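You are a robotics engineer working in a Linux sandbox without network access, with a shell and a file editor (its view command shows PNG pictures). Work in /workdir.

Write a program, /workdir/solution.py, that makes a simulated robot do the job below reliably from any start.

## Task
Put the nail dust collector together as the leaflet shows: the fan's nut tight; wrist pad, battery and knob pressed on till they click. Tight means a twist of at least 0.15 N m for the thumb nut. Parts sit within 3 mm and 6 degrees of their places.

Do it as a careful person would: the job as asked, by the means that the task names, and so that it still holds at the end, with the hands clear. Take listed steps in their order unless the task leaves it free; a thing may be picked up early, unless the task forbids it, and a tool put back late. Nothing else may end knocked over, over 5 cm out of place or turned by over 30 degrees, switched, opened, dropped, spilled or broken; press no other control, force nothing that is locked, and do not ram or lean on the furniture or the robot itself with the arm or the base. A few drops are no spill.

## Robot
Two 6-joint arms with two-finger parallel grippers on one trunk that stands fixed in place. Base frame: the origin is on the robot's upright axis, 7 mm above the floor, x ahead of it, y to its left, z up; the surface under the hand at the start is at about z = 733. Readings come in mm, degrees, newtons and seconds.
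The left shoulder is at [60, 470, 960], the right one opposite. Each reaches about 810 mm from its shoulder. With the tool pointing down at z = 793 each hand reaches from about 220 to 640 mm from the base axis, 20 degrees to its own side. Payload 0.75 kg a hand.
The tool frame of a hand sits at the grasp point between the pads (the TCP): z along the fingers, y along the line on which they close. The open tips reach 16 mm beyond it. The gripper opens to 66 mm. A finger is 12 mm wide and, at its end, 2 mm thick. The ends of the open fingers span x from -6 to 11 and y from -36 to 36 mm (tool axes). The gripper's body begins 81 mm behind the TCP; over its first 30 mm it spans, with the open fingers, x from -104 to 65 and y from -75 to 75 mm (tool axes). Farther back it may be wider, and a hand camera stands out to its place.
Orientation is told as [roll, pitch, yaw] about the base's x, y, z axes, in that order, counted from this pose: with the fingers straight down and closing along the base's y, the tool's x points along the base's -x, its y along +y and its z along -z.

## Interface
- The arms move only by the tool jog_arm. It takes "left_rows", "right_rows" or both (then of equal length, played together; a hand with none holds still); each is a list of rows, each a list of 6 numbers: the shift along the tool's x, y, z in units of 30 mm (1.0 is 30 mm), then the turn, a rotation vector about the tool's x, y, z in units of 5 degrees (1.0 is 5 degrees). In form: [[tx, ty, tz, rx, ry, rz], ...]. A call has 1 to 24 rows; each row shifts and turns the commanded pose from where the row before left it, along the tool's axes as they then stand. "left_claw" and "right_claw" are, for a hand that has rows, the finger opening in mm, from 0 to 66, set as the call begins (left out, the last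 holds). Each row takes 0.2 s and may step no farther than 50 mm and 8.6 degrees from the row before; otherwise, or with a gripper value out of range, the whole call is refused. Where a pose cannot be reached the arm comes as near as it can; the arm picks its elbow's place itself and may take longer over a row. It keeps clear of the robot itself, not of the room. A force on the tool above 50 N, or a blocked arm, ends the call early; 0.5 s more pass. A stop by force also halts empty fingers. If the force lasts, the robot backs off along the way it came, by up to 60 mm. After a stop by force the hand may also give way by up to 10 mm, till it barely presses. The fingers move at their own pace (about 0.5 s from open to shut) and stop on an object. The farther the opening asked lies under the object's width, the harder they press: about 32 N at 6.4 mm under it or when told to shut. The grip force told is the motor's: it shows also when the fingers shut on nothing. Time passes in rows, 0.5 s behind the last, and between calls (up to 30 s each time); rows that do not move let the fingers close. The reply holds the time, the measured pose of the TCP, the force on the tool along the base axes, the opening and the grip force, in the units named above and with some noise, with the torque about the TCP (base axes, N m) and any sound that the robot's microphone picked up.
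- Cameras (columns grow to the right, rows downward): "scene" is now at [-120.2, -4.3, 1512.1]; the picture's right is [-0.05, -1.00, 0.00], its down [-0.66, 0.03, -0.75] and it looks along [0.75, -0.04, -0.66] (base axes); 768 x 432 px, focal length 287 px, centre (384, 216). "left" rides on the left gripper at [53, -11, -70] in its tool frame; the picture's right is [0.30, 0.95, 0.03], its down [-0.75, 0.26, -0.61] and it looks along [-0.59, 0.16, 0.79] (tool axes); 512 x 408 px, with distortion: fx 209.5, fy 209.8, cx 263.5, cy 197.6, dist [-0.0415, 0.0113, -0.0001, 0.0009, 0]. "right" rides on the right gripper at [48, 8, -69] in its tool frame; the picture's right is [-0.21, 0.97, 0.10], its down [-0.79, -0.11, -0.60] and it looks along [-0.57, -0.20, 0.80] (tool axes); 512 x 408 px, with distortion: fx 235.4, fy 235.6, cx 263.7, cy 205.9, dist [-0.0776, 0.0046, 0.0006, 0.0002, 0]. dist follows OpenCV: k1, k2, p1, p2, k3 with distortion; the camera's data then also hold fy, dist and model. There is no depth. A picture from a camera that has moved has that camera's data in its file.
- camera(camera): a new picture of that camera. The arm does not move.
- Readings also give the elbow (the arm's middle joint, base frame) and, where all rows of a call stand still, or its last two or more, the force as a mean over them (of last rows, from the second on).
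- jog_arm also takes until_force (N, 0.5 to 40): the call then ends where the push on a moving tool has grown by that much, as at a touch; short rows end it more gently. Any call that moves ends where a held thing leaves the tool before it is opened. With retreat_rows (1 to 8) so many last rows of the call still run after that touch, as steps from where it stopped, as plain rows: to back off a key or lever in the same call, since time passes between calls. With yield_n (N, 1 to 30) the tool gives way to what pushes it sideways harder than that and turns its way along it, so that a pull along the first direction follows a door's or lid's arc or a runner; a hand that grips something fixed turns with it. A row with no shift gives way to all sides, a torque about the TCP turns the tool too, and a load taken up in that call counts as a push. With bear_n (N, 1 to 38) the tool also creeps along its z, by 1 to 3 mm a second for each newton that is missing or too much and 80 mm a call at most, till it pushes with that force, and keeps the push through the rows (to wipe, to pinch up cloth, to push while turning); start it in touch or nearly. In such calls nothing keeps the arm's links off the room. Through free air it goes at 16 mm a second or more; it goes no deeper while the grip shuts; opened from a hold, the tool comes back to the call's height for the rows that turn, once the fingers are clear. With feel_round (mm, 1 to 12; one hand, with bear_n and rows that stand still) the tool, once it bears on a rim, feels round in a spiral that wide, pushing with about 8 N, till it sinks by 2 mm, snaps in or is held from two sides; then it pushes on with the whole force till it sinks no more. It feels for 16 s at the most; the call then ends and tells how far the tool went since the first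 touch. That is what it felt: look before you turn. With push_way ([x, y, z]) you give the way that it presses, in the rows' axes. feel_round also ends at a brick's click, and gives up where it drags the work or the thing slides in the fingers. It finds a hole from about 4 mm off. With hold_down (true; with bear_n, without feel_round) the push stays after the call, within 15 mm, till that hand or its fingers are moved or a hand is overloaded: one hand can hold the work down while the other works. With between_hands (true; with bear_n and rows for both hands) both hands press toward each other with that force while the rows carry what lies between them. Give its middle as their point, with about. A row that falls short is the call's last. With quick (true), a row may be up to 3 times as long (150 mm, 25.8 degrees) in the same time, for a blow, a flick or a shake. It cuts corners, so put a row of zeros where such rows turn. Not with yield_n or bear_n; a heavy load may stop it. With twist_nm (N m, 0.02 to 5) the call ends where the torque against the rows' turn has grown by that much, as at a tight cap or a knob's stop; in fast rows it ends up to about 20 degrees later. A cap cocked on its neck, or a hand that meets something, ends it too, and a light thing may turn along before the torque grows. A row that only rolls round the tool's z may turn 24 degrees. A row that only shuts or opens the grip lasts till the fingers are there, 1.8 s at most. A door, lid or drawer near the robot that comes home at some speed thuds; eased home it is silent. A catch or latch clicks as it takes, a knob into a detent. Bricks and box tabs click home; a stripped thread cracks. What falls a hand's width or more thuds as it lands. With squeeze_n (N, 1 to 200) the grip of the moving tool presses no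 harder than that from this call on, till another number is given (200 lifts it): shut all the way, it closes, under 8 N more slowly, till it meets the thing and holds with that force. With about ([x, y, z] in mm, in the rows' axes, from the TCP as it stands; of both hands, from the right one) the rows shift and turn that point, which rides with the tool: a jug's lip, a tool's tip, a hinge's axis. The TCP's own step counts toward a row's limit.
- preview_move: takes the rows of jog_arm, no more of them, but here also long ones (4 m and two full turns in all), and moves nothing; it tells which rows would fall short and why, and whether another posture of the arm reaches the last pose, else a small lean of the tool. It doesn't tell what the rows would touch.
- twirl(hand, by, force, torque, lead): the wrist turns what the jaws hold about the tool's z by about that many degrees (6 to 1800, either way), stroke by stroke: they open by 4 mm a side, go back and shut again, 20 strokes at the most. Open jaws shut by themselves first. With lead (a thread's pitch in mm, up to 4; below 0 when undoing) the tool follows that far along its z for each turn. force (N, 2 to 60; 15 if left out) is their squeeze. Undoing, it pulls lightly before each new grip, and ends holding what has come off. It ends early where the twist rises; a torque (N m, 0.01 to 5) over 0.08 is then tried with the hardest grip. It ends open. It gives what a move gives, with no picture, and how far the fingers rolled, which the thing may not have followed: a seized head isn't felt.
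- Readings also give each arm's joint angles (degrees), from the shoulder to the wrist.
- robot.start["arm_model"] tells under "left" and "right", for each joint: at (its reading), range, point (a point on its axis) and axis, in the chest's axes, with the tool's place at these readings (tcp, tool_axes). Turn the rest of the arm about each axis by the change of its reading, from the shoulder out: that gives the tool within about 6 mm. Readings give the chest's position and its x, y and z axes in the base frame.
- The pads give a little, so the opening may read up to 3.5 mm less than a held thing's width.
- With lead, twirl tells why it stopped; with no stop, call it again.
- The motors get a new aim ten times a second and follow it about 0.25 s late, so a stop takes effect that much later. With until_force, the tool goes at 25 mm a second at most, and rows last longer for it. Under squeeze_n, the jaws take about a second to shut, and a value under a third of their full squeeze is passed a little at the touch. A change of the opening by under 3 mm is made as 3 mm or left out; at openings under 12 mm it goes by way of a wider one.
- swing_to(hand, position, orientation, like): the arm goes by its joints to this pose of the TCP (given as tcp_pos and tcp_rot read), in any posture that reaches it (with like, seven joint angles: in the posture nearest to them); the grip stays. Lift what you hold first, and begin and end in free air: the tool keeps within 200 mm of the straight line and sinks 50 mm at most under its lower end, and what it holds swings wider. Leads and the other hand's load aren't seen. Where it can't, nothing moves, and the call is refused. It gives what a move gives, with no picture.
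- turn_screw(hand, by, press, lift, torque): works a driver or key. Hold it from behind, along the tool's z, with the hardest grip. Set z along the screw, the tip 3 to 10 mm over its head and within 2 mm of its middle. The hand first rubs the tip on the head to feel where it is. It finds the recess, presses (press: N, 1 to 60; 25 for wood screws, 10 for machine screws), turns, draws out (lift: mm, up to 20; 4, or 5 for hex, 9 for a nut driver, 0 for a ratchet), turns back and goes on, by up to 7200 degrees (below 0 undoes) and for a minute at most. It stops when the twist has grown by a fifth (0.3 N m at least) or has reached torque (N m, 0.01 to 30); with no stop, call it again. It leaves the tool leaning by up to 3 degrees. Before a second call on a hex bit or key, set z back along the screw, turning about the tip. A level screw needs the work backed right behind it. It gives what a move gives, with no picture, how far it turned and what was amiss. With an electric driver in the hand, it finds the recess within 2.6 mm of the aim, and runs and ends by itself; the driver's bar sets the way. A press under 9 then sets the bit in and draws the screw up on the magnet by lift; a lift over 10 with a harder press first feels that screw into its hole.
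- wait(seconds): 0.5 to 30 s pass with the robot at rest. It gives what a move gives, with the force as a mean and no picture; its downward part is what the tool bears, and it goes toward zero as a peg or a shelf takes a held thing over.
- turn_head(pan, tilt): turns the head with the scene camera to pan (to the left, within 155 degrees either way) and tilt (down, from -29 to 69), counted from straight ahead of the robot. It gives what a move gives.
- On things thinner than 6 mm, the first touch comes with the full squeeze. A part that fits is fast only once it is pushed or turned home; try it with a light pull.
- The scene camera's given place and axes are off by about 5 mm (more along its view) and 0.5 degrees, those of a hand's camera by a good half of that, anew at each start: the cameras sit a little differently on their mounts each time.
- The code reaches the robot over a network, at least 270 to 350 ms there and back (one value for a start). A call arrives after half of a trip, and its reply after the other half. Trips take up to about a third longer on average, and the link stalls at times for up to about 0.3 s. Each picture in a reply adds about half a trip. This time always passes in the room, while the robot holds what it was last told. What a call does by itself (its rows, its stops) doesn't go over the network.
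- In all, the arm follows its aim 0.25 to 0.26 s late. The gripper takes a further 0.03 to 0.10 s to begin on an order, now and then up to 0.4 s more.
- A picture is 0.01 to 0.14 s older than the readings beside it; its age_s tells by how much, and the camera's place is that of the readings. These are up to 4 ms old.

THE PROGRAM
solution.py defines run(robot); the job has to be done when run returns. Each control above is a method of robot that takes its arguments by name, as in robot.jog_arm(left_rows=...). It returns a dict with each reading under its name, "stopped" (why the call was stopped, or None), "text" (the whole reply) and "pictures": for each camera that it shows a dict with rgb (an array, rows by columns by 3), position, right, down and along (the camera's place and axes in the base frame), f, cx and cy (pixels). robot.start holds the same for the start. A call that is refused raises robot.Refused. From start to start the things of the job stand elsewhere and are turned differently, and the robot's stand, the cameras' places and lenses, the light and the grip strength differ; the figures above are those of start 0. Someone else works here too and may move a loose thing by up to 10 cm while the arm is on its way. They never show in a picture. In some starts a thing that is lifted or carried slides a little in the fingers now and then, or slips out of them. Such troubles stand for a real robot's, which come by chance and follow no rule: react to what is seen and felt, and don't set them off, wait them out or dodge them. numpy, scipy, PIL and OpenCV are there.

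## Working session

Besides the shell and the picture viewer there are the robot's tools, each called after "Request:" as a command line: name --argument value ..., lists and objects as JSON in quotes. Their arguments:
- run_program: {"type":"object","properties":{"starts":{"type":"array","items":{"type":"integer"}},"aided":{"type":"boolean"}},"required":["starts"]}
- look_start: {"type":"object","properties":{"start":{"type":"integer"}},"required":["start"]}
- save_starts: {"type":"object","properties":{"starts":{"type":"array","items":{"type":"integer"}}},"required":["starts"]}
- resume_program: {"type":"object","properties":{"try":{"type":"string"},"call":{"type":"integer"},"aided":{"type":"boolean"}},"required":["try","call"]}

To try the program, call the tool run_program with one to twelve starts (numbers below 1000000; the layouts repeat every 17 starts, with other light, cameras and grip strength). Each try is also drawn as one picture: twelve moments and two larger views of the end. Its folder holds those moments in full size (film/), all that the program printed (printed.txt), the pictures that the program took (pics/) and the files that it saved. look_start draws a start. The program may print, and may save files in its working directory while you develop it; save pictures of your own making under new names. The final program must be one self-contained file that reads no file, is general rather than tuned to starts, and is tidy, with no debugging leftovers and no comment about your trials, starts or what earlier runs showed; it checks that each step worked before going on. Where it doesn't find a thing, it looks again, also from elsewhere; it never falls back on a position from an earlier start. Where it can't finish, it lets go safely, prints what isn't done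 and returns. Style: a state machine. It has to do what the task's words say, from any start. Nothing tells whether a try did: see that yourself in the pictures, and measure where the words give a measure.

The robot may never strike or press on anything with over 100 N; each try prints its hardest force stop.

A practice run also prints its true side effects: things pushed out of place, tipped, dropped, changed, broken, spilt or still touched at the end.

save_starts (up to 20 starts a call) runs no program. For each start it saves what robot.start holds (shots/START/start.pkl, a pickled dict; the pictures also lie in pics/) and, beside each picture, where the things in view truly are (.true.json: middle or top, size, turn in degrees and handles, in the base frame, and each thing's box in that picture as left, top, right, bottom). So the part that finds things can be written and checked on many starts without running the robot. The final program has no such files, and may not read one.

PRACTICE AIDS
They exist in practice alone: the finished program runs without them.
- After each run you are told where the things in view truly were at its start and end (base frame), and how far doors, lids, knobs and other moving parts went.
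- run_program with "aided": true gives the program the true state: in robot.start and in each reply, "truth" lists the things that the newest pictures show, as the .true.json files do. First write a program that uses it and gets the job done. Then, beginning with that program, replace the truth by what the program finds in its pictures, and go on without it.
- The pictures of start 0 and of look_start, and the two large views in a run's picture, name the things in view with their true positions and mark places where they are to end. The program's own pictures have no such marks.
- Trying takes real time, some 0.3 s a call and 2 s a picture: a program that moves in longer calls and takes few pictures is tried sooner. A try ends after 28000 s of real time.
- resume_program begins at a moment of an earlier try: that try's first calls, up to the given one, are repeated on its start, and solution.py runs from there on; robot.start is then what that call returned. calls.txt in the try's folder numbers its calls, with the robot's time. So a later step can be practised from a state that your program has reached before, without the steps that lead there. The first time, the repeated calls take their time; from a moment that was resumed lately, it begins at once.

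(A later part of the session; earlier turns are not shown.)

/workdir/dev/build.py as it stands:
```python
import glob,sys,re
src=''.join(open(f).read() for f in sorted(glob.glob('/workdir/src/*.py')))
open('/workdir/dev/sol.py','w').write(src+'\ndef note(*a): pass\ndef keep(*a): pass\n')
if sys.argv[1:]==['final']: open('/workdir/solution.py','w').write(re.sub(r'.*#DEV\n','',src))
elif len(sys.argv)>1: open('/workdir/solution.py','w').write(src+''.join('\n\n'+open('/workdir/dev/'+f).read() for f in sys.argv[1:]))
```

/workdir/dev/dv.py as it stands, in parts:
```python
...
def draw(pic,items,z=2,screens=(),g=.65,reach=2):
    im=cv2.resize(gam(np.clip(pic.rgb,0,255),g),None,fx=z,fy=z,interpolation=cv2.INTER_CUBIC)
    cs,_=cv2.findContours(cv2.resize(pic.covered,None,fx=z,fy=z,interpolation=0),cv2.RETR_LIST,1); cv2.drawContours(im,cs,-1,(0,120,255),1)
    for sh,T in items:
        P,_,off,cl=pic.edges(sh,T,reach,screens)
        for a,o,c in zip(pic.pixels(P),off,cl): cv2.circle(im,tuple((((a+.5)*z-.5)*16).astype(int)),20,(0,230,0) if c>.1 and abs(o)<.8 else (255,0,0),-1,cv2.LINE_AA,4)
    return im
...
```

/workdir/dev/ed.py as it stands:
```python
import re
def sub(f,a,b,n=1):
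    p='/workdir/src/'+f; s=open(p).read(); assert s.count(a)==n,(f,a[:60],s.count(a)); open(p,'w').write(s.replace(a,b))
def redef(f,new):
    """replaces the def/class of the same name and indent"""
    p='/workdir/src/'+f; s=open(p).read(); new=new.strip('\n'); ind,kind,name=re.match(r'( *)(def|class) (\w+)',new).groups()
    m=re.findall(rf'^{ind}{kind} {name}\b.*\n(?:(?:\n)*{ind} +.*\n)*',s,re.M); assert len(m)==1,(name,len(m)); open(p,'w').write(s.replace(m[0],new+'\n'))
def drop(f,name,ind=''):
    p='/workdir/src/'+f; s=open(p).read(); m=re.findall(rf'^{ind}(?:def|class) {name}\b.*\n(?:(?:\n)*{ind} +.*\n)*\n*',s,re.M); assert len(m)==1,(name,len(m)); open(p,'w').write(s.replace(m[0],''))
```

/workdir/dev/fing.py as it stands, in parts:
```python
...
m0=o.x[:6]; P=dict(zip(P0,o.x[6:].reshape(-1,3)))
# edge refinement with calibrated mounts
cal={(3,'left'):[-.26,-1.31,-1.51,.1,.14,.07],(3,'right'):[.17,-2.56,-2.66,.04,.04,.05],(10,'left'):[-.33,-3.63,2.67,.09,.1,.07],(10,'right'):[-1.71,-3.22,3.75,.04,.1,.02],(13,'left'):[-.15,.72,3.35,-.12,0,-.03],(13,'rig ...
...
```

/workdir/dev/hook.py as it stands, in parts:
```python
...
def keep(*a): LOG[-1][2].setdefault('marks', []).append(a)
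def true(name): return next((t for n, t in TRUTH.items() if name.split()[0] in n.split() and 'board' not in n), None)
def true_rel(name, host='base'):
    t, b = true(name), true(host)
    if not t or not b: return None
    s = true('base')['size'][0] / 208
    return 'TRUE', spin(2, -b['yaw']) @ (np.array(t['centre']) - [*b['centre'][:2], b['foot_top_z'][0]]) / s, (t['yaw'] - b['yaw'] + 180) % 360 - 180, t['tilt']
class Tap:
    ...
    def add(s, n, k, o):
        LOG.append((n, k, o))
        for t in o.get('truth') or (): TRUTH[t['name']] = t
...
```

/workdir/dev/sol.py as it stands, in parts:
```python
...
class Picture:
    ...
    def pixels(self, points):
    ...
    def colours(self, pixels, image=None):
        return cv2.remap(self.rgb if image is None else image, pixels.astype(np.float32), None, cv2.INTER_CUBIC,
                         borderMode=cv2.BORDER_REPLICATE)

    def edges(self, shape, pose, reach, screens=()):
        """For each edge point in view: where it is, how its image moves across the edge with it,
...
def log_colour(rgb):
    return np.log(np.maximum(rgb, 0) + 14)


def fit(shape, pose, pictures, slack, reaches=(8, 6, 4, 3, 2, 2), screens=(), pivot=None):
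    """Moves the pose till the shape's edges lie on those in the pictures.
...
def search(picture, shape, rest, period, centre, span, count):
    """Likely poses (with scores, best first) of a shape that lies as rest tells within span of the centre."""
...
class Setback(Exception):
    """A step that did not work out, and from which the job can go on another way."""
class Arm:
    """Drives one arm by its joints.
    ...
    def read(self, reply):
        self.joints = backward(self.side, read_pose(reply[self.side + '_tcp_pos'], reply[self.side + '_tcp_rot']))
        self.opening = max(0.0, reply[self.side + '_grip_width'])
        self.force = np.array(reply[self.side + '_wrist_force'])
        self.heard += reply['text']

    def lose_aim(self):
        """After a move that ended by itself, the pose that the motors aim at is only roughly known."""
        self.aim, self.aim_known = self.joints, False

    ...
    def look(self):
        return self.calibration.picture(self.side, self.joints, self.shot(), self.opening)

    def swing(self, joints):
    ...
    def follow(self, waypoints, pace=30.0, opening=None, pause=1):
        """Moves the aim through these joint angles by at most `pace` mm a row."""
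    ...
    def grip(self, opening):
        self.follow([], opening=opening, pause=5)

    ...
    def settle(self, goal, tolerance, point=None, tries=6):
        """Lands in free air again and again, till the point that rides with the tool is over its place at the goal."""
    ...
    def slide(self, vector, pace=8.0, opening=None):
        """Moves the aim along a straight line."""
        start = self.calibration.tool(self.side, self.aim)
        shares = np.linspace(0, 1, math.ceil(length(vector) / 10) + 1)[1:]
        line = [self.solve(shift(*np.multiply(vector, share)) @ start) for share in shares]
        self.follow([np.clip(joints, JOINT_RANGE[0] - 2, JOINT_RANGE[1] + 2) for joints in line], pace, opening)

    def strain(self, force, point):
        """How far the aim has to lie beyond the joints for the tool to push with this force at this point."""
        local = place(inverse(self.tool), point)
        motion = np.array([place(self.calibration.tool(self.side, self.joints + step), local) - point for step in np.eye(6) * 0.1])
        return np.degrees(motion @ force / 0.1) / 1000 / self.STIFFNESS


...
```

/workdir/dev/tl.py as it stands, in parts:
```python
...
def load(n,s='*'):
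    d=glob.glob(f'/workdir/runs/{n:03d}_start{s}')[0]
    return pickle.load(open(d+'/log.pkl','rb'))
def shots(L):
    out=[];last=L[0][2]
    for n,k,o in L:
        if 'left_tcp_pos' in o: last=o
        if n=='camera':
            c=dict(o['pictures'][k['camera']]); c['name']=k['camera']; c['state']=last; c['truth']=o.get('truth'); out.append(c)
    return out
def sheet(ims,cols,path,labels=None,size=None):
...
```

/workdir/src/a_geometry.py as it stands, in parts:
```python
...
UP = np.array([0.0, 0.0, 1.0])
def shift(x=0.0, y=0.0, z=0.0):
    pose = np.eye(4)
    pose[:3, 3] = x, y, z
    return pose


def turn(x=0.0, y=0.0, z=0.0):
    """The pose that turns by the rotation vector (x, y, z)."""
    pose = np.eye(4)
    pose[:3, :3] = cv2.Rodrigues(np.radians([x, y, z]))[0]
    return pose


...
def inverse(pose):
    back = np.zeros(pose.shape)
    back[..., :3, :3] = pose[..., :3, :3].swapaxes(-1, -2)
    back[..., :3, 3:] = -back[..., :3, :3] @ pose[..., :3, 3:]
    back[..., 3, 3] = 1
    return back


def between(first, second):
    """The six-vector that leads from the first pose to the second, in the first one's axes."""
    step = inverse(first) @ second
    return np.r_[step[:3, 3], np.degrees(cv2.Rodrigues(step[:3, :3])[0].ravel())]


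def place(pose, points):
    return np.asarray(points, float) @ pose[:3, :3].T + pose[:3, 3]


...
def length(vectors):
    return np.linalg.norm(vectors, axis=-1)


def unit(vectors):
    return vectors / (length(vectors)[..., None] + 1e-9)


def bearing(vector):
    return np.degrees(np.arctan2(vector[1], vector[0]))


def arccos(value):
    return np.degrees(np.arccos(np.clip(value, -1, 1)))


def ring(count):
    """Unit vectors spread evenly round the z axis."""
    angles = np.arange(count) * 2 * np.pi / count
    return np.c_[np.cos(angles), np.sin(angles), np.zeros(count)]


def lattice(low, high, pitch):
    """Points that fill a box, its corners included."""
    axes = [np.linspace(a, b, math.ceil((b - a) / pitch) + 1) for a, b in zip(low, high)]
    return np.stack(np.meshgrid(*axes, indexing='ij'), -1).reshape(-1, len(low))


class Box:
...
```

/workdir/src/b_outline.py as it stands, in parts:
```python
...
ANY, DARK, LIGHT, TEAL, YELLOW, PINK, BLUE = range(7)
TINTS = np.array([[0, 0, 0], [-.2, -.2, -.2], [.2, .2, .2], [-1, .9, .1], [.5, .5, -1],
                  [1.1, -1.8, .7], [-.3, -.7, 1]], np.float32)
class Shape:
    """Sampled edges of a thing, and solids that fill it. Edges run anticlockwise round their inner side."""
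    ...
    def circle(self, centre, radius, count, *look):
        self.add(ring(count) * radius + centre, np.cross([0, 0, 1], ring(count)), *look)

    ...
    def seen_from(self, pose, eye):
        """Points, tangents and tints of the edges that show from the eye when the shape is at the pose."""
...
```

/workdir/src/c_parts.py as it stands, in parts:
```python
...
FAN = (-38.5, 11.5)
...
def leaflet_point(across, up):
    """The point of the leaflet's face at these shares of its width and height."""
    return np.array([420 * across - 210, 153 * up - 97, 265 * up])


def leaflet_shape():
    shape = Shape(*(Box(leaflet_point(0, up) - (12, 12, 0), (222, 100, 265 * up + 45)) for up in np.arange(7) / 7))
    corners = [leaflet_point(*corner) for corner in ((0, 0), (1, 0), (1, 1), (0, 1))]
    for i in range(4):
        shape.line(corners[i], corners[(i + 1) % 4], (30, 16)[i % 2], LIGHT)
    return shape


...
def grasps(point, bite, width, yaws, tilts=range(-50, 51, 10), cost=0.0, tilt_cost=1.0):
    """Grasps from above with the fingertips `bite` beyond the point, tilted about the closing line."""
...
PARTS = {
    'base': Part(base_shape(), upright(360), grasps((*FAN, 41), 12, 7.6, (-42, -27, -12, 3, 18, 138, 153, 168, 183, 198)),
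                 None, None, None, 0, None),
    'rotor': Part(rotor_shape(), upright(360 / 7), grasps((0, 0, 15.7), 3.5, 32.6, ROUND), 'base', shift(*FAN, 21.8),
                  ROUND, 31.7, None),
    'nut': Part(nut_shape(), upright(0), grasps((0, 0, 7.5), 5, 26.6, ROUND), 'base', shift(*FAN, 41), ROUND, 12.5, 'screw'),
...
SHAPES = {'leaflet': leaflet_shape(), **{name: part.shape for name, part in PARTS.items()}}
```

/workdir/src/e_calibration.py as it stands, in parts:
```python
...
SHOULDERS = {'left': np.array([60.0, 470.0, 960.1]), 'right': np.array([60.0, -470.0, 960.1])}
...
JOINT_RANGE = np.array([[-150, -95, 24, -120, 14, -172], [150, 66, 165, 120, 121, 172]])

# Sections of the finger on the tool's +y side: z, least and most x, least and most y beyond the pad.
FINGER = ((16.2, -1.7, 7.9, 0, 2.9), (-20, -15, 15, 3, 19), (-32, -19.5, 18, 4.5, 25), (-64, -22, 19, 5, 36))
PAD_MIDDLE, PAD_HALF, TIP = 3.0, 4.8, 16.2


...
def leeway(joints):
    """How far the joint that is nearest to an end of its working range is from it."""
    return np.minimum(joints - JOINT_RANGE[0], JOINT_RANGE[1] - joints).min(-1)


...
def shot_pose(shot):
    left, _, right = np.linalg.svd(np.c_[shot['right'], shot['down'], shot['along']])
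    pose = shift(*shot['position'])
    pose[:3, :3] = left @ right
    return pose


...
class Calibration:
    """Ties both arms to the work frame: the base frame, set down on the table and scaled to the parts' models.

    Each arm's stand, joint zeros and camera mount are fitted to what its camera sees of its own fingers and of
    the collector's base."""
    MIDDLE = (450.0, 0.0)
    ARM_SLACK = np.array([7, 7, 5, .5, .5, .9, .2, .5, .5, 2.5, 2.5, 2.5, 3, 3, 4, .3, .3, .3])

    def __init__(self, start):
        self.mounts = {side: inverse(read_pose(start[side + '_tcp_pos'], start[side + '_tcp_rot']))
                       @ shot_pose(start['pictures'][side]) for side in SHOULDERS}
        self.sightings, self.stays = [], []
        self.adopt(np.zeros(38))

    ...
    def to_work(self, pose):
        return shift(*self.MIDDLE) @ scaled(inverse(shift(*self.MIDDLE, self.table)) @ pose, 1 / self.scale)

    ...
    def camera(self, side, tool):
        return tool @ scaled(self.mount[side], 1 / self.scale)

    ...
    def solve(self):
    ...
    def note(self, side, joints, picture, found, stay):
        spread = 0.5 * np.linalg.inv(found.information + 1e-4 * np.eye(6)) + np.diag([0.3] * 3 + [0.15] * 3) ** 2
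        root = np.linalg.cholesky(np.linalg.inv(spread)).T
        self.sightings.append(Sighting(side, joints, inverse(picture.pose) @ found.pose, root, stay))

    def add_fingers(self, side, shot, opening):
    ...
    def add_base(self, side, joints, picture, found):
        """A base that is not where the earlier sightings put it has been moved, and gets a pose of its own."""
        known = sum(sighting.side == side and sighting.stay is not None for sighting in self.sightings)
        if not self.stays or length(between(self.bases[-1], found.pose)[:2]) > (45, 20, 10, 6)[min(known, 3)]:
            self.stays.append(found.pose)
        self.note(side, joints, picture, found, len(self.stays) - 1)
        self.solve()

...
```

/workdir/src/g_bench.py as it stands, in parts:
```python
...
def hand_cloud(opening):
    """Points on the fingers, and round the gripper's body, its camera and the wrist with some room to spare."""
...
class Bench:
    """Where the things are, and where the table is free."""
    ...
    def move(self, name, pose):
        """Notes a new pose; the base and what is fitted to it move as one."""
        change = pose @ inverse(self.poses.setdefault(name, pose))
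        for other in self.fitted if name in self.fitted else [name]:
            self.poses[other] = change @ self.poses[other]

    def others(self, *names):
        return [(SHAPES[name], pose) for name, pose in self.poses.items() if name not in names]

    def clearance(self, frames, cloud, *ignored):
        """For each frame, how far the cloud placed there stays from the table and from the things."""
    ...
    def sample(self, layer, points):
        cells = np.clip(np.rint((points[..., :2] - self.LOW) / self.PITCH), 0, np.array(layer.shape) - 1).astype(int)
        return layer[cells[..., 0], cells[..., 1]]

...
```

```bash
cd /workdir/dev; python - <<'E'
from ed import *
t='''# Sections of the finger on the tool's +y side: z, least and most x, least and most y beyond the pad.
FINGER = ((16.2, -1.7, 7.9, 0, 2.9), (-20, -15, 15, 3, 19), (-32, -19.5, 18, 4.5, 25), (-64, -22, 19, 5, 36))
PAD_MIDDLE, PAD_HALF, TIP = 3.0, 4.8, 16.2
'''
sub('e_calibration.py','\n'+t,'')
sub('c_parts.py','FAN = (',t+'\n# Places on the base, whose x runs toward the console and whose y toward the battery.\nFAN = (')
sub('c_parts.py','153 * up - 97','150 * up - 92')
sub('c_parts.py','(12, 12, 0)','(12, 16, 0)')
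redef('g_bench.py','''
    def room(self, surface, *lifted):
        """For each cell, how far that surface is free round it once the named things are lifted."""
        free, eye = surface.copy(), self.overview.eye
        for name in sorted(self.poses, key=lambda name: name not in lifted):
            points = place(self.poses[name], SHAPES[name].cloud())
            if name in lifted:
                points = np.vstack([points, eye + (points - eye) * (eye[2] / (eye[2] - points[:, 2:]))])
            hull = cv2.convexHull(np.rint((points[:, :2] - self.LOW) / self.PITCH).astype(np.int32)[:, ::-1].copy())
            cv2.fillConvexPoly(free, hull, int(name in lifted))
            cv2.polylines(free, [hull], True, int(name in lifted), 4)
        return cv2.distanceTransform(np.pad(free, 1), cv2.DIST_L2, 5)[1:-1, 1:-1] * self.PITCH
''')
E
cd ../src; cat > h_planner.py <<'E'


# ---------------------------------------------------------------- planning

Plan = namedtuple('Plan', 'cost arm grasp lean')
LEANS = (0, -7, 7, -14, 14)
RELAY_COST = 6.0
SMALL_PARTS = ('nut', 'knob', 'battery')


def open_for(grasp):
    return min(66.0, grasp.width + 19)


def leaning(grasp, lean):
    """The grasp's pose with the closing line out of true by that angle; the part turns as the fingers shut."""
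    return grasp.pose @ shift(z=TIP - 5) @ turn(x=lean) @ shift(z=5 - TIP - abs(lean) * grasp.width / 250)


class Planner:
    """Chooses arms, grasps, places and paths."""

    def __init__(self, arms, bench):
        self.arms, self.bench = arms, bench

    def tool_costs(self, arm, tools, opening, *ignored, rise=45, spare=5):
        """The cost of working with the tool at each pose: endless where it is out of reach or would collide."""
        flat = tools.reshape(-1, 4, 4)
        room = np.minimum(leeway(arm.solve(flat)), leeway(arm.solve(shift(z=rise) @ flat)))
        costs, reached = np.full(len(flat), np.inf), room > spare
        if reached.any():
            gap = self.bench.clearance(flat[reached], hand_cloud(opening), *ignored)
            costs[reached] = np.where(gap > 1, 12 / room[reached] + 3 / np.maximum(gap, 1), np.inf)
        return costs.reshape(tools.shape[:-2])

    def grasp_costs(self, arm, name, poses, choices, leans=(0,), spare=5):
        """Costs by pose of the part, grasp and lean."""
        costs = np.zeros((len(poses), len(choices), len(leans)))
        for width in {grasp.width for grasp in choices}:
            group = [i for i, grasp in enumerate(choices) if grasp.width == width]
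            tools = np.array(poses)[:, None, None] @ np.array([[leaning(choices[i], lean) for lean in leans] for i in group])
            costs[:, group] = self.tool_costs(arm, tools, open_for(choices[group[0]]), name, spare=spare)
        return costs + np.square(leans) / 50

    def seats(self, name):
        part = PARTS[name]
        return [self.bench.poses[part.host] @ part.seat @ turn(z=yaw) for yaw in part.turns]

    def seat_costs(self, arm, name, choices, spare=5):
        """Costs by turn of the seat and grasp. A nut has to be held along the tool, so that the wrist can turn it."""
        costs = self.grasp_costs(arm, name, self.seats(name), choices, spare=spare)[..., 0]
        if PARTS[name].hold == 'screw':
            costs[:, [grasp.pose[2, 2] > -0.997 for grasp in choices]] = np.inf
        return costs

    def best_pick(self, name, onward, arms):
        """The cheapest way to take the part, given the cost of going on with each arm and grasp."""
        choices, plans = PARTS[name].grasps, []
        for arm in arms:
            costs = self.grasp_costs(arm, name, [self.bench.poses[name]], choices, LEANS)[0]
            usable = np.flatnonzero(np.isfinite(costs).any(1))
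            if len(usable):
                kept = [choices[i] for i in usable]
                costs = costs[usable] + (onward(arm, kept) + [grasp.cost for grasp in kept])[:, None]
                grasp, lean = np.unravel_index(costs.argmin(), costs.shape)
                plans.append(Plan(costs.min(), arm, kept[grasp], LEANS[lean]))
        return min(plans, key=lambda plan: plan.cost, default=Plan(np.inf, None, None, 0))

    def to_seat(self, name):
        return self.best_pick(name, lambda arm, choices: self.seat_costs(arm, name, choices).min(0), self.arms)

    def to_table(self, name, stops):
        """The cheapest way to take the part to one of the stops, which are pairs of a pose and its cost."""
        poses, costs = [pose for pose, _ in stops], np.array([cost for _, cost in stops])
        return self.best_pick(name, lambda arm, choices: (self.grasp_costs(arm, name, poses, choices)[..., 0] + costs[:, None]).min(0),
                              self.arms if stops else ())

    def spots(self, name):
        """Free places for the part on the table or a board, each with a cost."""
        bench, found = self.bench, []
        size = length(place(PARTS[name].rests[0].pose, SHAPES[name].cloud())[:, :2]).max()
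        for surface, height, cost in ((bench.wood, 0, 0), (bench.slate, 5.5, 1)):
            room = bench.room(surface)
            for _ in range(14):
                cell = np.unravel_index(room.argmax(), room.shape)
                if room[cell] > size + 8:
                    found.append((shift(*(bench.LOW + np.array(cell) * bench.PITCH), height), cost + 20 / (room[cell] - size)))
                cv2.circle(room, (int(cell[1]), int(cell[0])), 16, 0, -1)
        return found

    def relay_stops(self, name):
        """Poses on the table from which the part can be taken straight to its seat."""
        part = PARTS[name]
        stops = [(spot @ turn(z=yaw) @ rest.pose, cost + RELAY_COST) for spot, cost in self.spots(name)
                 for rest in part.rests for yaw in range(0, 360, 30)]
        onward = np.full(len(stops), np.inf)
        for arm in self.arms if stops else ():
            costs = self.seat_costs(arm, name, part.grasps).min(0) + [grasp.cost for grasp in part.grasps]
            best = costs.argsort()[:16]
            picks = self.grasp_costs(arm, name, [pose for pose, _ in stops], [part.grasps[i] for i in best], spare=10)
            onward = np.minimum(onward, (picks[..., 0] + costs[best]).min(1))
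        return [(pose, cost + more) for (pose, cost), more in zip(stops, onward) if np.isfinite(more)]

    @staticmethod
    def shaft_reach(bases):
        """How far the shaft is from the nearer and from the farther shoulder."""
        shaft = (bases @ shift(*FAN))[..., :2, 3]
        return np.sort([length(shaft - shoulder[:2]) for shoulder in SHOULDERS.values()], 0)

    def in_the_way(self, base):
        return [name for name in SMALL_PARTS if name in self.bench.poses and name not in self.bench.fitted
                and SHAPES['base'].distance(place(inverse(base) @ self.bench.poses[name], SHAPES[name].cloud())).min() < 22]

    def nut_turners(self, base, spare=5):
        """The arms that can stand upright over the shaft."""
        tools = base @ shift(*FAN, 62) @ np.array([turn(z=yaw) @ turn(y=180) for yaw in (0, 120, 240)])
        return [arm for arm in self.arms if leeway(arm.solve(tools)).max() > spare]

    def base_stops(self):
        """Free poses for the base at which a hand can turn the nut."""
        bench, start = self.bench, self.bench.poses['base']
        room = bench.room(bench.wood, 'base', *SMALL_PARTS)
        level = turn(z=bearing(start[:, 0]))
        poses = np.array([shift(x, y) @ turn(z=yaw) @ level for x, y, yaw in lattice((300, -200, -36), (560, 200, 36), 12)])
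        footprint = lattice((-104, -78, 0), (104, 78, 0), 15)
        gap = bench.sample(room, footprint @ poses[:, :3, :3].swapaxes(1, 2) + poses[:, None, :3, 3]).min(1)
        near, far = self.shaft_reach(poses)
        costs = (20 / np.maximum(gap, 1) + np.maximum(near - 550, 0) / 30 + np.maximum(far - 580, 0) / 50
                 + length(poses[:, :3, 3] - start[:3, 3]) / 300 + length(poses[:, :3, 0] - start[:3, 0]))
        stops = [(poses[i], costs[i] + 3 * len(self.in_the_way(poses[i])))
                 for i in np.flatnonzero((gap > 7) & (near < 590)) if self.nut_turners(poses[i], 16)]
        return sorted(stops, key=lambda stop: stop[1])[:40]

    def viewpoint(self, arm, point, distance, sideways=0.0, rolls=range(-150, 151, 30), tilt=0, cant=0):
        """Cost and joint angles of a pose from which the hand camera has the point in the free part of its picture."""
        aimed = shift(*point) @ turn(z=bearing(point - SHOULDERS[arm.side])) @ turn(x=cant)
        tools = np.array([aimed @ turn(y=180 - lean) @ turn(z=roll) @ shift(0.2 * distance - 37, sideways, -distance)
                          for lean in range(tilt, 70, 5) for roll in rolls])
        joints = arm.solve(tools)
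        slant = arccos(unit((tools @ (50, 0, -70, 1))[:, :3] - point)[:, 2])
        costs = self.tool_costs(arm, tools, 66, rise=0) + (slant / 30) ** 2 + np.abs(joints - arm.joints).max(1) / 200
        costs[self.bench.clearance(tools, hand_cloud(66)) < 22] = np.inf
        return costs.min(), joints[costs.argmin()]

    def path(self, arm, goal, cloud, *ignored):
        """Waypoints to the goal's joint angles that keep the cloud round the tool clear, raised and drawn in as needed."""
        lift, tuck = np.array([0, -1, 0, 0, 1, 0]), np.array([0, -1, 1.8, 0, -0.8, 0])
        start, best = arm.aim, (-np.inf, None)
        for first, last, middle in sorted(itertools.product((0, 4, 9, 15), (0, 4, 9, 15), (0, 15, 35)), key=sum):
            corners = [start + lift * first, (start + goal + lift * (first + last)) / 2 + tuck * middle, goal + lift * last]
            corners = [np.clip(joints, *JOINT_RANGE) for joints in corners] + [goal]
            track = np.vstack([np.linspace(a, b, int(np.abs((b - a) / (2, 2, 3, 6, 6, 9)).max()) + 2)
                               for a, b in zip([start] + corners, corners)])
            tools = np.array([arm.calibration.tool(arm.side, joints) for joints in track])
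            gaps = self.bench.clearance(tools, cloud, *ignored)
            away = [length((tools - end)[:, :3, 3]) + 40 * length((tools - end)[:, :3, 0]) for end in tools[[0, -1]]]
            wanted = np.minimum(32, np.minimum(gaps[0] + 0.4 * away[0], gaps[-1] + 0.4 * away[1]) - 3)
            best = max(best, ((gaps - wanted).min(), corners), key=lambda option: option[0])
            if best[0] >= 0:
                break
        note('path', first, last, middle, best[0]) if best[0] < 0 else None  #DEV
        if best[0] < -22:
            raise Setback('no clear path')
        return best[1]
E
cat > i_job.py <<'E'


# ---------------------------------------------------------------- the job

# Views of the base from which an arm is calibrated: distance, roll, least tilt, cant and finger opening.
CALIBRATION_VIEWS = ((210, 0, 0, 0, 66), (140, -80, 0, 15, 66), (120, -160, 20, 0, 50), (130, -30, 40, -15, 40),
                     (140, 80, 0, -15, 50), (120, 160, 40, 10, 66), (90, 40, 0, 0, 66))
LYING, TRACKED = (6, 6, 4, 4, 4, 8), (4, 4, 2, 0.6, 0.6, 2)


def merit(match, shape, pictures):
    """The share of edge points that fit, marked down where little of the shape is in view."""
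    whole = sum(len(shape.seen_from(match.pose, picture.eye)[0]) for picture in pictures)
    return match.share * min(1.0, match.count / (0.6 * whole + 1))


def label_up(pose, picture):
    """The pose of the lying battery, turned so that its top is the end that bears the print."""
    options = [pose, pose @ shift(z=67.5) @ turn(y=180)]
    patch = lattice((-12, -11.6, 42), (12, -11.6, 60), 1)[None]
    blues = [log_colour(picture.colours(picture.pixels(place(option, patch)))) @ TINTS[BLUE] for option in options]
    return options[int(np.argmax([np.abs(np.diff(blue)).mean() for blue in blues]))]


class Job:
    """Each state is a method that returns the next one. A Setback leads to recover."""

    def __init__(self, robot):
        self.robot = robot
        self.calibration = Calibration(robot.start)
        self.arms = [Arm(robot, side, self.calibration) for side in SHOULDERS]
        self.bench = Bench()
        self.planner = Planner(self.arms, self.bench)
        self.order = list(PARTS)
        self.fastened = set()
        self.setbacks = Counter()
        self.scene_shift = np.eye(4)
        self.arm, self.name = self.arms[0], 'base'
        self.plan = self.held = self.stops = None
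        self.pictures = []

    def run(self):
        state = self.survey
        while state:
            note('==', state.__name__, self.name, self.arm.side)  #DEV
            try:
                state = state()
            except (Setback, self.robot.Refused) as setback:
                print(f'{self.name}: {setback}')
                note('SETBACK', setback)  #DEV
                self.setbacks[self.name] += 1
                state = self.recover if self.setbacks[self.name] < 3 else None

    # ---- helpers

    @property
    def part(self):
        return PARTS[self.name]

    def middle(self, name):
        return place(self.bench.poses[name], SHAPES[name].cloud()).mean(0)

    def travel(self, joints, opening=None):
        arm, cloud, ignored = self.arm, hand_cloud(max(self.arm.opening, opening or 0)), ()
        if self.held:
            cloud, ignored = np.vstack([cloud, place(inverse(self.held.pose), self.part.shape.cloud())]), (self.name,)
        if not arm.aim_known:
            arm.swing(np.clip(arm.joints + (0, -3, 0, 0, 3, 0), *JOINT_RANGE))
        arm.follow(self.planner.path(arm, joints, cloud, *ignored), 22 if self.held else 32, opening)

    def use(self, arm):
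        """Only one arm is out over the table at a time."""
        if arm is not self.arm:
            self.park()
            self.arm = arm

    def park(self):
        if np.abs(self.arm.aim - self.arm.home).max() > 0.1:
            self.travel(self.arm.home, 66)

    def look_over_table(self, *known):
        self.park()
        shot = self.robot.camera(camera='scene')['pictures']['scene']
        picture = Picture(shot, self.scene_shift @ self.calibration.to_work(shot_pose(shot)))
        self.bench.survey(picture, known)
        keep(picture.pose, dict(self.bench.poses))  #DEV

    def view(self, point, distance, sideways=0.0):
        options = [(*self.planner.viewpoint(arm, point, distance, sideways), arm) for arm in self.arms]
        cost, joints, arm = min(options, key=lambda option: option[0] + 2 * (option[2] is not self.arm))
        if not np.isfinite(cost):
            raise Setback('no place to look from')
        self.use(arm)
        self.travel(joints, 66)
        return arm.look()

    def screens(self, name):
        """What may hide the named thing: the assembly and what the hand holds."""
        found = [(SHAPES[other], self.bench.poses[other]) for other in self.bench.fitted if other != name]
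        if self.held and name != self.name:
            found.append((self.part.shape, self.arm.tool @ inverse(self.held.pose)))
        return found

    def recognise(self, name, picture, near, slack=LYING):
        """The best match for the part within a hand's length of a point, if it is good enough."""
        shape, screens = SHAPES[name], self.screens(name)
        matches = []
        for rest in PARTS[name].rests:
            for rank, (_, pose) in enumerate(search(picture, shape, *rest, near, 130, 5)):
                for yaw in range(0, int(rest.period) if rank == 0 and rest.period else 1, 90):
                    guess = pose @ inverse(rest.pose) @ turn(z=yaw) @ rest.pose
                    matches.append(fit(shape, guess, [picture], slack, (10, 8, 6, 4, 3, 2, 2), screens))
        best = max(matches, key=lambda match: merit(match, shape, [picture]))
        note('recognise', name, merit(best, shape, [picture]), best.share, best.count, between(np.eye(4), best.pose), 'moved', length(best.pose[:2, 3] - near[:2])); keep(picture.pose, {name: best.pose})  #DEV
        return best if merit(best, shape, [picture]) > 0.45 else None

    def track(self, name, pictures, slack=TRACKED):
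        """Refines a known pose; tells whether the newest picture still shows the thing there."""
        shape, screens = SHAPES[name], self.screens(name)
        match = fit(shape, self.bench.poses[name], pictures, slack, screens=screens)
        newest = fit(shape, match.pose, pictures[-1:], (1, 1, 1, 0.5, 0.5, 0.5), (3, 2), screens)
        note('track', name, match.share, match.count, 'new', newest.share, newest.count, between(self.bench.poses[name], match.pose), between(match.pose, newest.pose)); keep(pictures[-1].pose, {name: match.pose})  #DEV
        there = newest.share > 0.4 or newest.count < 25
        if there:
            self.bench.move(name, match.pose)
        return there

    def measure_hold(self, picture, slack):
        """Finds how the part sits in the fingers."""
        if self.arm.opening < max(1.2, self.held.width - 6):
            self.held = None
            raise Setback('it is not in the fingers')
        tool = self.arm.tool
        match = fit(self.part.shape, tool @ inverse(self.held.pose), [picture], slack, (14, 11, 8, 6, 4, 3, 2, 2),
                    self.screens(self.name), tool @ shift(PAD_MIDDLE, 0, TIP - 5))
        note('hold', match.share, match.count, between(self.held.pose, inverse(match.pose) @ tool), 'w', self.arm.opening); keep(picture.pose, {self.name: match.pose})  #DEV
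        self.held = self.held._replace(pose=inverse(match.pose) @ tool)
        self.bench.move(self.name, match.pose)

    def release(self):
        self.arm.grip(open_for(self.held))
        self.held = None
        self.arm.slide(25 * UP - 25 * self.arm.tool[:3, 2], 12)

    # ---- states

    def survey(self):
        for arm in self.arms:
            arm.swing(arm.home)
        self.robot.turn_head(pan=0, tilt=48)
        self.look_over_table()
        return self.calibrate

    def calibrate(self):
        for arm in sorted(self.arms, key=lambda arm: length((SHOULDERS[arm.side] - self.middle('base'))[:2])):
            self.use(arm)
            for distance, roll, tilt, cant, opening in CALIBRATION_VIEWS:
                cost, joints = self.planner.viewpoint(arm, self.middle('base'), distance, 0, (roll, roll - 20, roll + 20), tilt, cant)
                if not np.isfinite(cost):
                    note('no view', roll)  #DEV
                    continue
                self.travel(joints, opening)
                shot = arm.shot()
                self.calibration.add_fingers(arm.side, shot, arm.opening)
                picture = self.calibration.picture(arm.side, arm.joints, shot, arm.opening)
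                match = self.recognise('base', picture, self.middle('base'), (20, 20, 20, 4, 4, 8))
                if match:
                    match = fit(SHAPES['base'], match.pose, [picture], (20, 20, 20, 4, 4, 8), (3, 2), pivot=match.pose)
                    self.calibration.add_base(arm.side, arm.joints, picture, match)
                    self.bench.move('base', self.calibration.bases[-1])
        note('calibrated', self.calibration.table, self.calibration.scale * 208, true('base'))  #DEV
        self.bench.fitted.append('base')
        return self.choose

    def choose(self):
        """Decides which part to move next."""
        self.look_over_table(*self.bench.fitted)
        self.name = next((name for name in self.order if name not in self.bench.fitted), None)
        self.stops = None
        if 'nut' not in self.fastened and not self.planner.nut_turners(self.bench.poses['base'], 9):
            self.name, self.stops = 'base', self.planner.base_stops()
            if not self.stops:
                raise Setback('there is no free place within reach')
            goal = self.stops[0][0]
            note('base goal', between(np.eye(4), goal), self.stops[0][1], self.planner.in_the_way(goal))  #DEV
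            if self.planner.in_the_way(goal):
                self.name = self.planner.in_the_way(goal)[0]
                self.stops = [(spot @ turn(z=yaw) @ self.part.rests[0].pose, cost) for spot, cost in self.planner.spots(self.name)
                              for yaw in range(0, 360, 30) if length(spot[:3, 3] - goal[:3, 3]) > 190]
            else:
                self.stops = [stop for stop in self.stops if not self.planner.in_the_way(stop[0])]
        return self.find if self.name else None

    def find(self):
        """Measures the part from two sides with a hand camera."""
        name, bench = self.name, self.bench
        guesses = [self.middle(name)] if name in bench.poses else []
        for point in guesses:
            match = self.recognise(name, first := self.view(point, 110, 35), point)
            if match:
                bench.move(name, label_up(match.pose, first) if name == 'battery' and match.pose[2, 2] < 0.5 else match.pose)
                self.pictures = [first, self.view(self.middle(name), 70, -45)]
                if self.track(name, self.pictures, LYING):
                    return self.prepare
        raise Setback('not found')

    def prepare(self):
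        """Chooses the arm and the grasp, and whether the part has to be set down on the way."""
        if self.stops:
            self.plan = self.planner.to_table(self.name, self.stops)
        else:
            self.plan = self.planner.to_seat(self.name)
            if self.plan.cost > RELAY_COST + 2:
                stops = self.planner.relay_stops(self.name)
                relay = self.planner.to_table(self.name, stops)
                note('relay', self.plan.cost, relay.cost, len(stops))  #DEV
                if relay.cost < self.plan.cost:
                    self.plan, self.stops = relay, stops
        if not np.isfinite(self.plan.cost):
            raise Setback('no grasp reaches it')
        note('plan', self.plan.cost, self.plan.arm.side, 'tilt', float(arccos(-self.plan.grasp.pose[2, 2])), 'lean', self.plan.lean, 'at', self.plan.grasp.pose[:3, 3])  #DEV
        return self.pick

    def pick(self):
        name, (_, arm, grasp, lean) = self.name, self.plan
        if arm is not self.arm:
            self.pictures = []
        self.use(arm)

        def goal(back):
            return self.bench.poses[name] @ leaning(grasp, lean) @ shift(z=-back)

        self.travel(arm.solve(shift(z=30) @ goal(25)), open_for(grasp))
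        arm.settle(goal(25), 2.0, tries=2)
        for attempt in range(3):
            self.pictures = self.pictures[-2:] + [arm.look()]
            if not self.track(name, self.pictures, LYING):
                arm.slide(40 * UP, 12)
                return self.find
            miss = between(goal(0), arm.tool)
            note('miss', miss)  #DEV
            if (np.abs(miss[:3]) < (1.2, 2.0, 1.3)).all():
                break
            arm.settle(goal(0), 0.9, tries=3)
        self.held = grasp._replace(pose=inverse(self.bench.poses[name]) @ arm.tool)
        arm.grip(0)
        arm.slide(50 * UP)
        self.measure_hold(arm.look(), (3, 3, 3, 5, 5, 5))
        note(true(name))  #DEV
        return self.set_down if self.stops else self.align

    def set_down(self):
        arm, poses = self.arm, [pose for pose, _ in self.stops]
        costs = self.planner.grasp_costs(arm, self.name, poses, [self.held], spare=1)[:, 0, 0] + [cost for _, cost in self.stops]
        if not np.isfinite(costs.min()):
            raise Setback('nowhere to set it down')
        pose = poses[costs.argmin()]
        note('set down', costs.min(), between(np.eye(4), pose))  #DEV
        self.travel(arm.solve(shift(z=45) @ pose @ self.held.pose))
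        self.measure_hold(arm.look(), (3, 3, 3, 5, 5, 5))
        arm.settle(shift(z=14) @ pose @ self.held.pose, 2.0, tries=2)
        arm.slide(-17 * UP, 3)
        self.bench.move(self.name, pose)
        note(true(self.name))  #DEV
        self.release()
        self.stops = None
        return self.check if self.name == 'base' else self.choose

    def seat_tool(self):
        """The tool's pose that puts the held part on its seat."""
        costs = self.planner.seat_costs(self.arm, self.name, [self.held], spare=0.5)[:, 0]
        tools = np.array(self.planner.seats(self.name)) @ self.held.pose
        if not np.isfinite(costs.min()):
            raise Setback('it cannot be seated as it is held')
        return tools[(costs + np.abs(self.arm.solve(tools) - self.arm.joints).max(1) / 100).argmin()]

    def align(self):
        """Carries the part to where the camera sees most of its host, and measures both."""
        arm, host, goal = self.arm, self.part.host, self.seat_tool()
        tools = np.array([shift(*offset) @ shift(z=self.part.entry + height) @ goal for height in (40, 75)
                          for offset in np.vstack([np.zeros((1, 3)), ring(8) * 50, ring(8) * 100])])
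        cloud = np.vstack([hand_cloud(arm.opening), place(inverse(self.held.pose), self.part.shape.cloud())])
        tools = tools[(leeway(arm.solve(tools)) > 0) & (self.bench.clearance(tools, cloud, self.name) > 18)]
        if not len(tools):
            raise Setback('no place to look from')
        shot = self.robot.start['pictures'][arm.side]
        counts = [len(self.calibration.picture(arm.side, arm.solve(tool), shot, arm.opening).edges(
            SHAPES[host], self.bench.poses[host], 2, self.screens(host)[:-1] + [(self.part.shape, tool @ inverse(self.held.pose))])[0])
            for tool in tools]
        self.travel(arm.solve(tools[np.argmax(counts / (1 + length(tools[:, :3, 3] - goal[:3, 3]) / 300))]))
        self.pictures = [arm.look()]
        self.measure_hold(self.pictures[0], (2, 1, 2, 2, 3, 2))
        if not self.track(host, self.pictures):
            raise Setback('the base has moved')
        return self.insert

    def insert(self):
        arm, part = self.arm, self.part

        def foot():
            return between(self.planner.seats(self.name)[0], arm.tool @ inverse(self.held.pose))

        self.travel(arm.solve(shift(z=part.entry + 40) @ self.seat_tool()))
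        arm.settle(shift(z=part.entry + 12) @ self.seat_tool(), 2.0, tries=1)
        self.pictures.append(arm.look())
        self.measure_hold(self.pictures[-1], (2, 1, 2, 2, 3, 2))
        if not self.track(part.host, self.pictures):
            raise Setback('the base has moved')
        goal = self.seat_tool()
        for attempt in range(4):
            hover = shift(z=part.entry + 4) @ goal
            arm.settle(hover, 0.4, (hover @ inverse(self.held.pose))[:3, 3], 8)
            note('hover', foot(), true_rel(self.name))  #DEV
            for _ in range(4):
                arm.slide(-3 * UP, 1.5)
                note('  down', foot(), arm.force, true_rel(self.name))  #DEV
            if foot()[2] < part.entry - 1.5 or part.hold == 'screw':
                break
            arm.slide(25 * UP)
        else:
            raise Setback('it does not go in')
        keep(arm.look().pose, {self.name: arm.tool @ inverse(self.held.pose), part.host: self.bench.poses[part.host]})  #DEV
        for _ in range(8):
            before = foot()[2]
            if part.hold == 'screw':
                break
            arm.slide(-7 * UP, 3)
            note('  sink', foot(), arm.force, true_rel(self.name))  #DEV
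            if before - foot()[2] < 1:
                break
        self.bench.move(self.name, goal @ inverse(self.held.pose))
        return {'screw': self.tighten, 'click': self.press, None: self.let_go}[part.hold]

    def tighten(self):
        arm = self.arm
        for _ in range(3):
            reply = self.robot.twirl(hand=arm.side, by=1800, force=15, torque=0.25, lead=1.5)
            arm.read(reply)
            note(reply['stopped'], reply['text'][:400], true_rel('nut'), true('base'))  #DEV
            if reply['stopped']:
                break
        arm.lose_aim()
        self.fastened.add('nut')
        return self.let_go

    def press(self):
        arm, start = self.arm, self.arm.joints - self.arm.lag
        point = self.middle(self.name)
        for force in (12, 20, 28, 36, 42):
            arm.heard = ''
            arm.follow([start + arm.strain(-force * UP, point)], 4)
            note('press', force, arm.force, arm.tool[:3, 3], true_rel(self.name), [x for x in arm.heard.split('\n') if 'sound' in x or 'click' in x])  #DEV
            if 'click' in arm.heard:
                self.fastened.add(self.name)
                break
        arm.follow([arm.joints - arm.lag], 15)
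        return self.let_go

    def let_go(self):
        if self.arm.aim_known:
            self.arm.follow([self.arm.joints - (0, 0.8, 0.2, 0, 0, 0)], 8)
        self.release()
        self.bench.fitted.append(self.name)
        return self.check

    def check(self):
        picture = self.view(self.middle(self.name), 100, 30)
        self.track('base', [picture], LYING if self.name == 'base' else TRACKED)
        match = fit(self.part.shape, self.bench.poses[self.name], [picture], (2, 2, 3, 3, 3, 5), screens=self.screens(self.name))
        note('check', match.share, match.count, between(self.bench.poses[self.name], match.pose), true_rel(self.name)); keep(picture.pose, {self.name: match.pose})  #DEV
        return self.choose

    def recover(self):
        if self.held:
            return None
        return self.choose


def run(robot):
    Job(robot).run()
E
cd ../dev; python build.py hook.py; cat > sv1.py <<'E'
from dv import *
import sys,time
ims=[]
for n,s in eval(sys.argv[1]):
    L=load(n,s); S=[x for x in shots(L) if x['name']=='scene'][0]; c=Calibration(L[0][2]); b=Bench(); t0=time.time(); p=Picture(S,c.to_work(shot_pose(S))); b.survey(p); out=[]
    for k,T in b.poses.items():
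        t=[t for t in S['truth'] or () if k.split()[0] in t['name'].split() and 'board' not in t['name']]
        if t: P=place(T,SHAPES[k].cloud()); out.append('%s %d'%(k[:4],length((P.min(0)+P.max(0))[:2]/2-t[0]['centre'][:2])))
    print(s,out,'%.1f'%(time.time()-t0))
    ims.append(draw(p,b.others(),1,g=1)[:300,100:668]); m=(np.stack([b.wood*200+b.table*55,b.table*55,b.slate*200+b.table*55],-1)[::-1,::-1]).astype(np.uint8); ims.append(m)
sheet(ims,4,'a.png',None,(400,210))
E
python sv1.py "[(3,7),(4,3),(4,10),(4,13)]"
```

```text
7 ['base 7', 'yell 45', 'teal 11', 'duct 7', 'pad 300', 'batt 7', 'nut 9', 'gril 281', 'roto 13', 'knob 773'] 4.1
3 ['base 7', 'yell 56', 'teal 46', 'duct 17', 'pad 691', 'batt 14', 'nut 12', 'gril 10', 'roto 15', 'knob 493'] 4.5
10 ['base 1', 'yell 6', 'teal 711', 'duct 2', 'pad 742', 'batt 251', 'nut 4', 'gril 317', 'roto 4', 'knob 943'] 3.5
13 ['base 13', 'yell 36', 'teal 12', 'duct 21', 'pad 1004', 'batt 17', 'nut 8', 'gril 630', 'roto 20', 'knob 362'] 3.6/workdir/dev/sol.py:539: RuntimeWarning: invalid value encountered in divide
  score /= len(points)
```

View /workdir/pics/a.png

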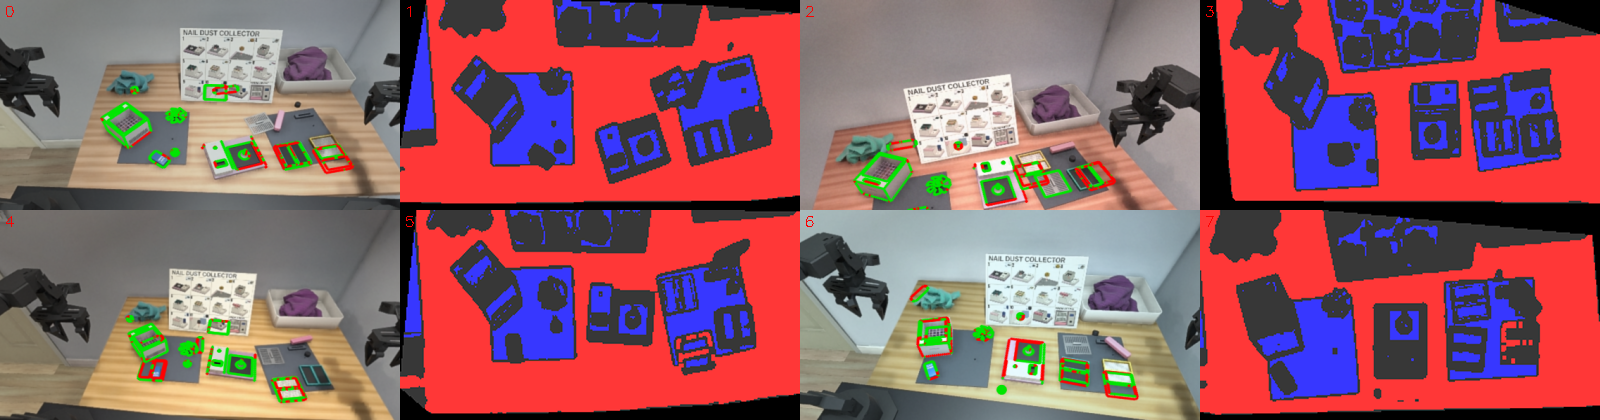

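```bash
cd /workdir/dev; python - <<'E'
from ed import *
sub('c_parts.py','Shape(*(Box(leaflet_point(0, up)','Shape(envelopes=tuple(Box(leaflet_point(0, up)')
E
python build.py hook.py; python sv1.py "[(3,7),(4,3),(4,10),(4,13)]"
```

```text
7 ['base 7', 'yell 11', 'teal 11', 'duct 7', 'pad 18', 'batt 7', 'nut 9', 'gril 238', 'roto 13', 'knob 14'] 4.6
3 ['base 7', 'yell 4', 'teal 5', 'duct 17', 'pad 16', 'batt 14', 'nut 12', 'gril 10', 'roto 15', 'knob 10'] 4.7
10 ['base 1', 'yell 6', 'teal 2', 'duct 2', 'pad 8', 'batt 3', 'nut 4', 'gril 6', 'roto 4', 'knob 8'] 3.9
13 ['base 13', 'yell 16', 'teal 12', 'duct 21', 'pad 30', 'batt 17', 'nut 8', 'gril 27', 'roto 20', 'knob 26'] 4.0
```

Request:
run_program --starts '[3]' --aided true

```text
start 3: the program ran to its end; ended at 249 s after 109 calls; force stops 0; side effects: none; picture: runs/010_start3/film.png
truly, at the start (base frame, mm): dust collector base middle [443.0, -115.0, 770.0], turned 3.0 degrees; black fan rotor middle [472.0, 108.0, 759.0], turned 43.0 degrees; white fan duct middle [520.0, 298.0, 787.0], turned -117.0 degrees; teal carbon filter middle [411.0, -445.0, 757.0], turned 9.0 degrees; yellow pleated filter middle [517.0, -273.0, 757.0], turned 98.0 degrees; metal grille middle [407.0, -315.0, 757.0], turned -174.0 degrees; thumb nut middle [318.0, 83.0, 756.0], turned -83.0 degrees; pink wrist pad middle [569.0, -411.0, 767.0], turned 100.0 degrees; blue battery pack middle [351.0, 178.0, 761.0], turned -177.0 degrees; black speed knob middle [512.0, -436.0, 758.0], turned 179.0 degrees; duct board middle [392.0, 202.0, 751.0], turned -86.0 degrees; filter board middle [462.0, -363.0, 753.0], turned -81.0 degrees; leaflet middle [715.0, -21.0, 877.0], turned -84.0 degrees
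truly, at the end (base frame, mm): dust collector base middle [443.0, -116.0, 770.0], turned 4.0 degrees; black fan rotor middle [405.0, -107.0, 775.0], turned -25.0 degrees; white fan duct middle [514.0, 299.0, 787.0], turned -115.0 degrees; teal carbon filter middle [411.0, -445.0, 757.0], turned 9.0 degrees; yellow pleated filter middle [517.0, -273.0, 757.0], turned 98.0 degrees; metal grille middle [407.0, -315.0, 757.0], turned -174.0 degrees; thumb nut middle [410.0, -21.0, 750.0], turned -120.0 degrees; blue battery pack middle [349.0, 173.0, 761.0], turned -175.0 degrees; leaflet middle [715.0, -21.0, 877.0], turned -84.0 degrees; duct board middle [390.0, 199.0, 751.0], turned -84.0 degrees; filter board middle [462.0, -363.0, 753.0], turned -81.0 degrees
nut: stopped in row 11 (right hand): the held thing left the tool; the commanded pose is now the measured one
```

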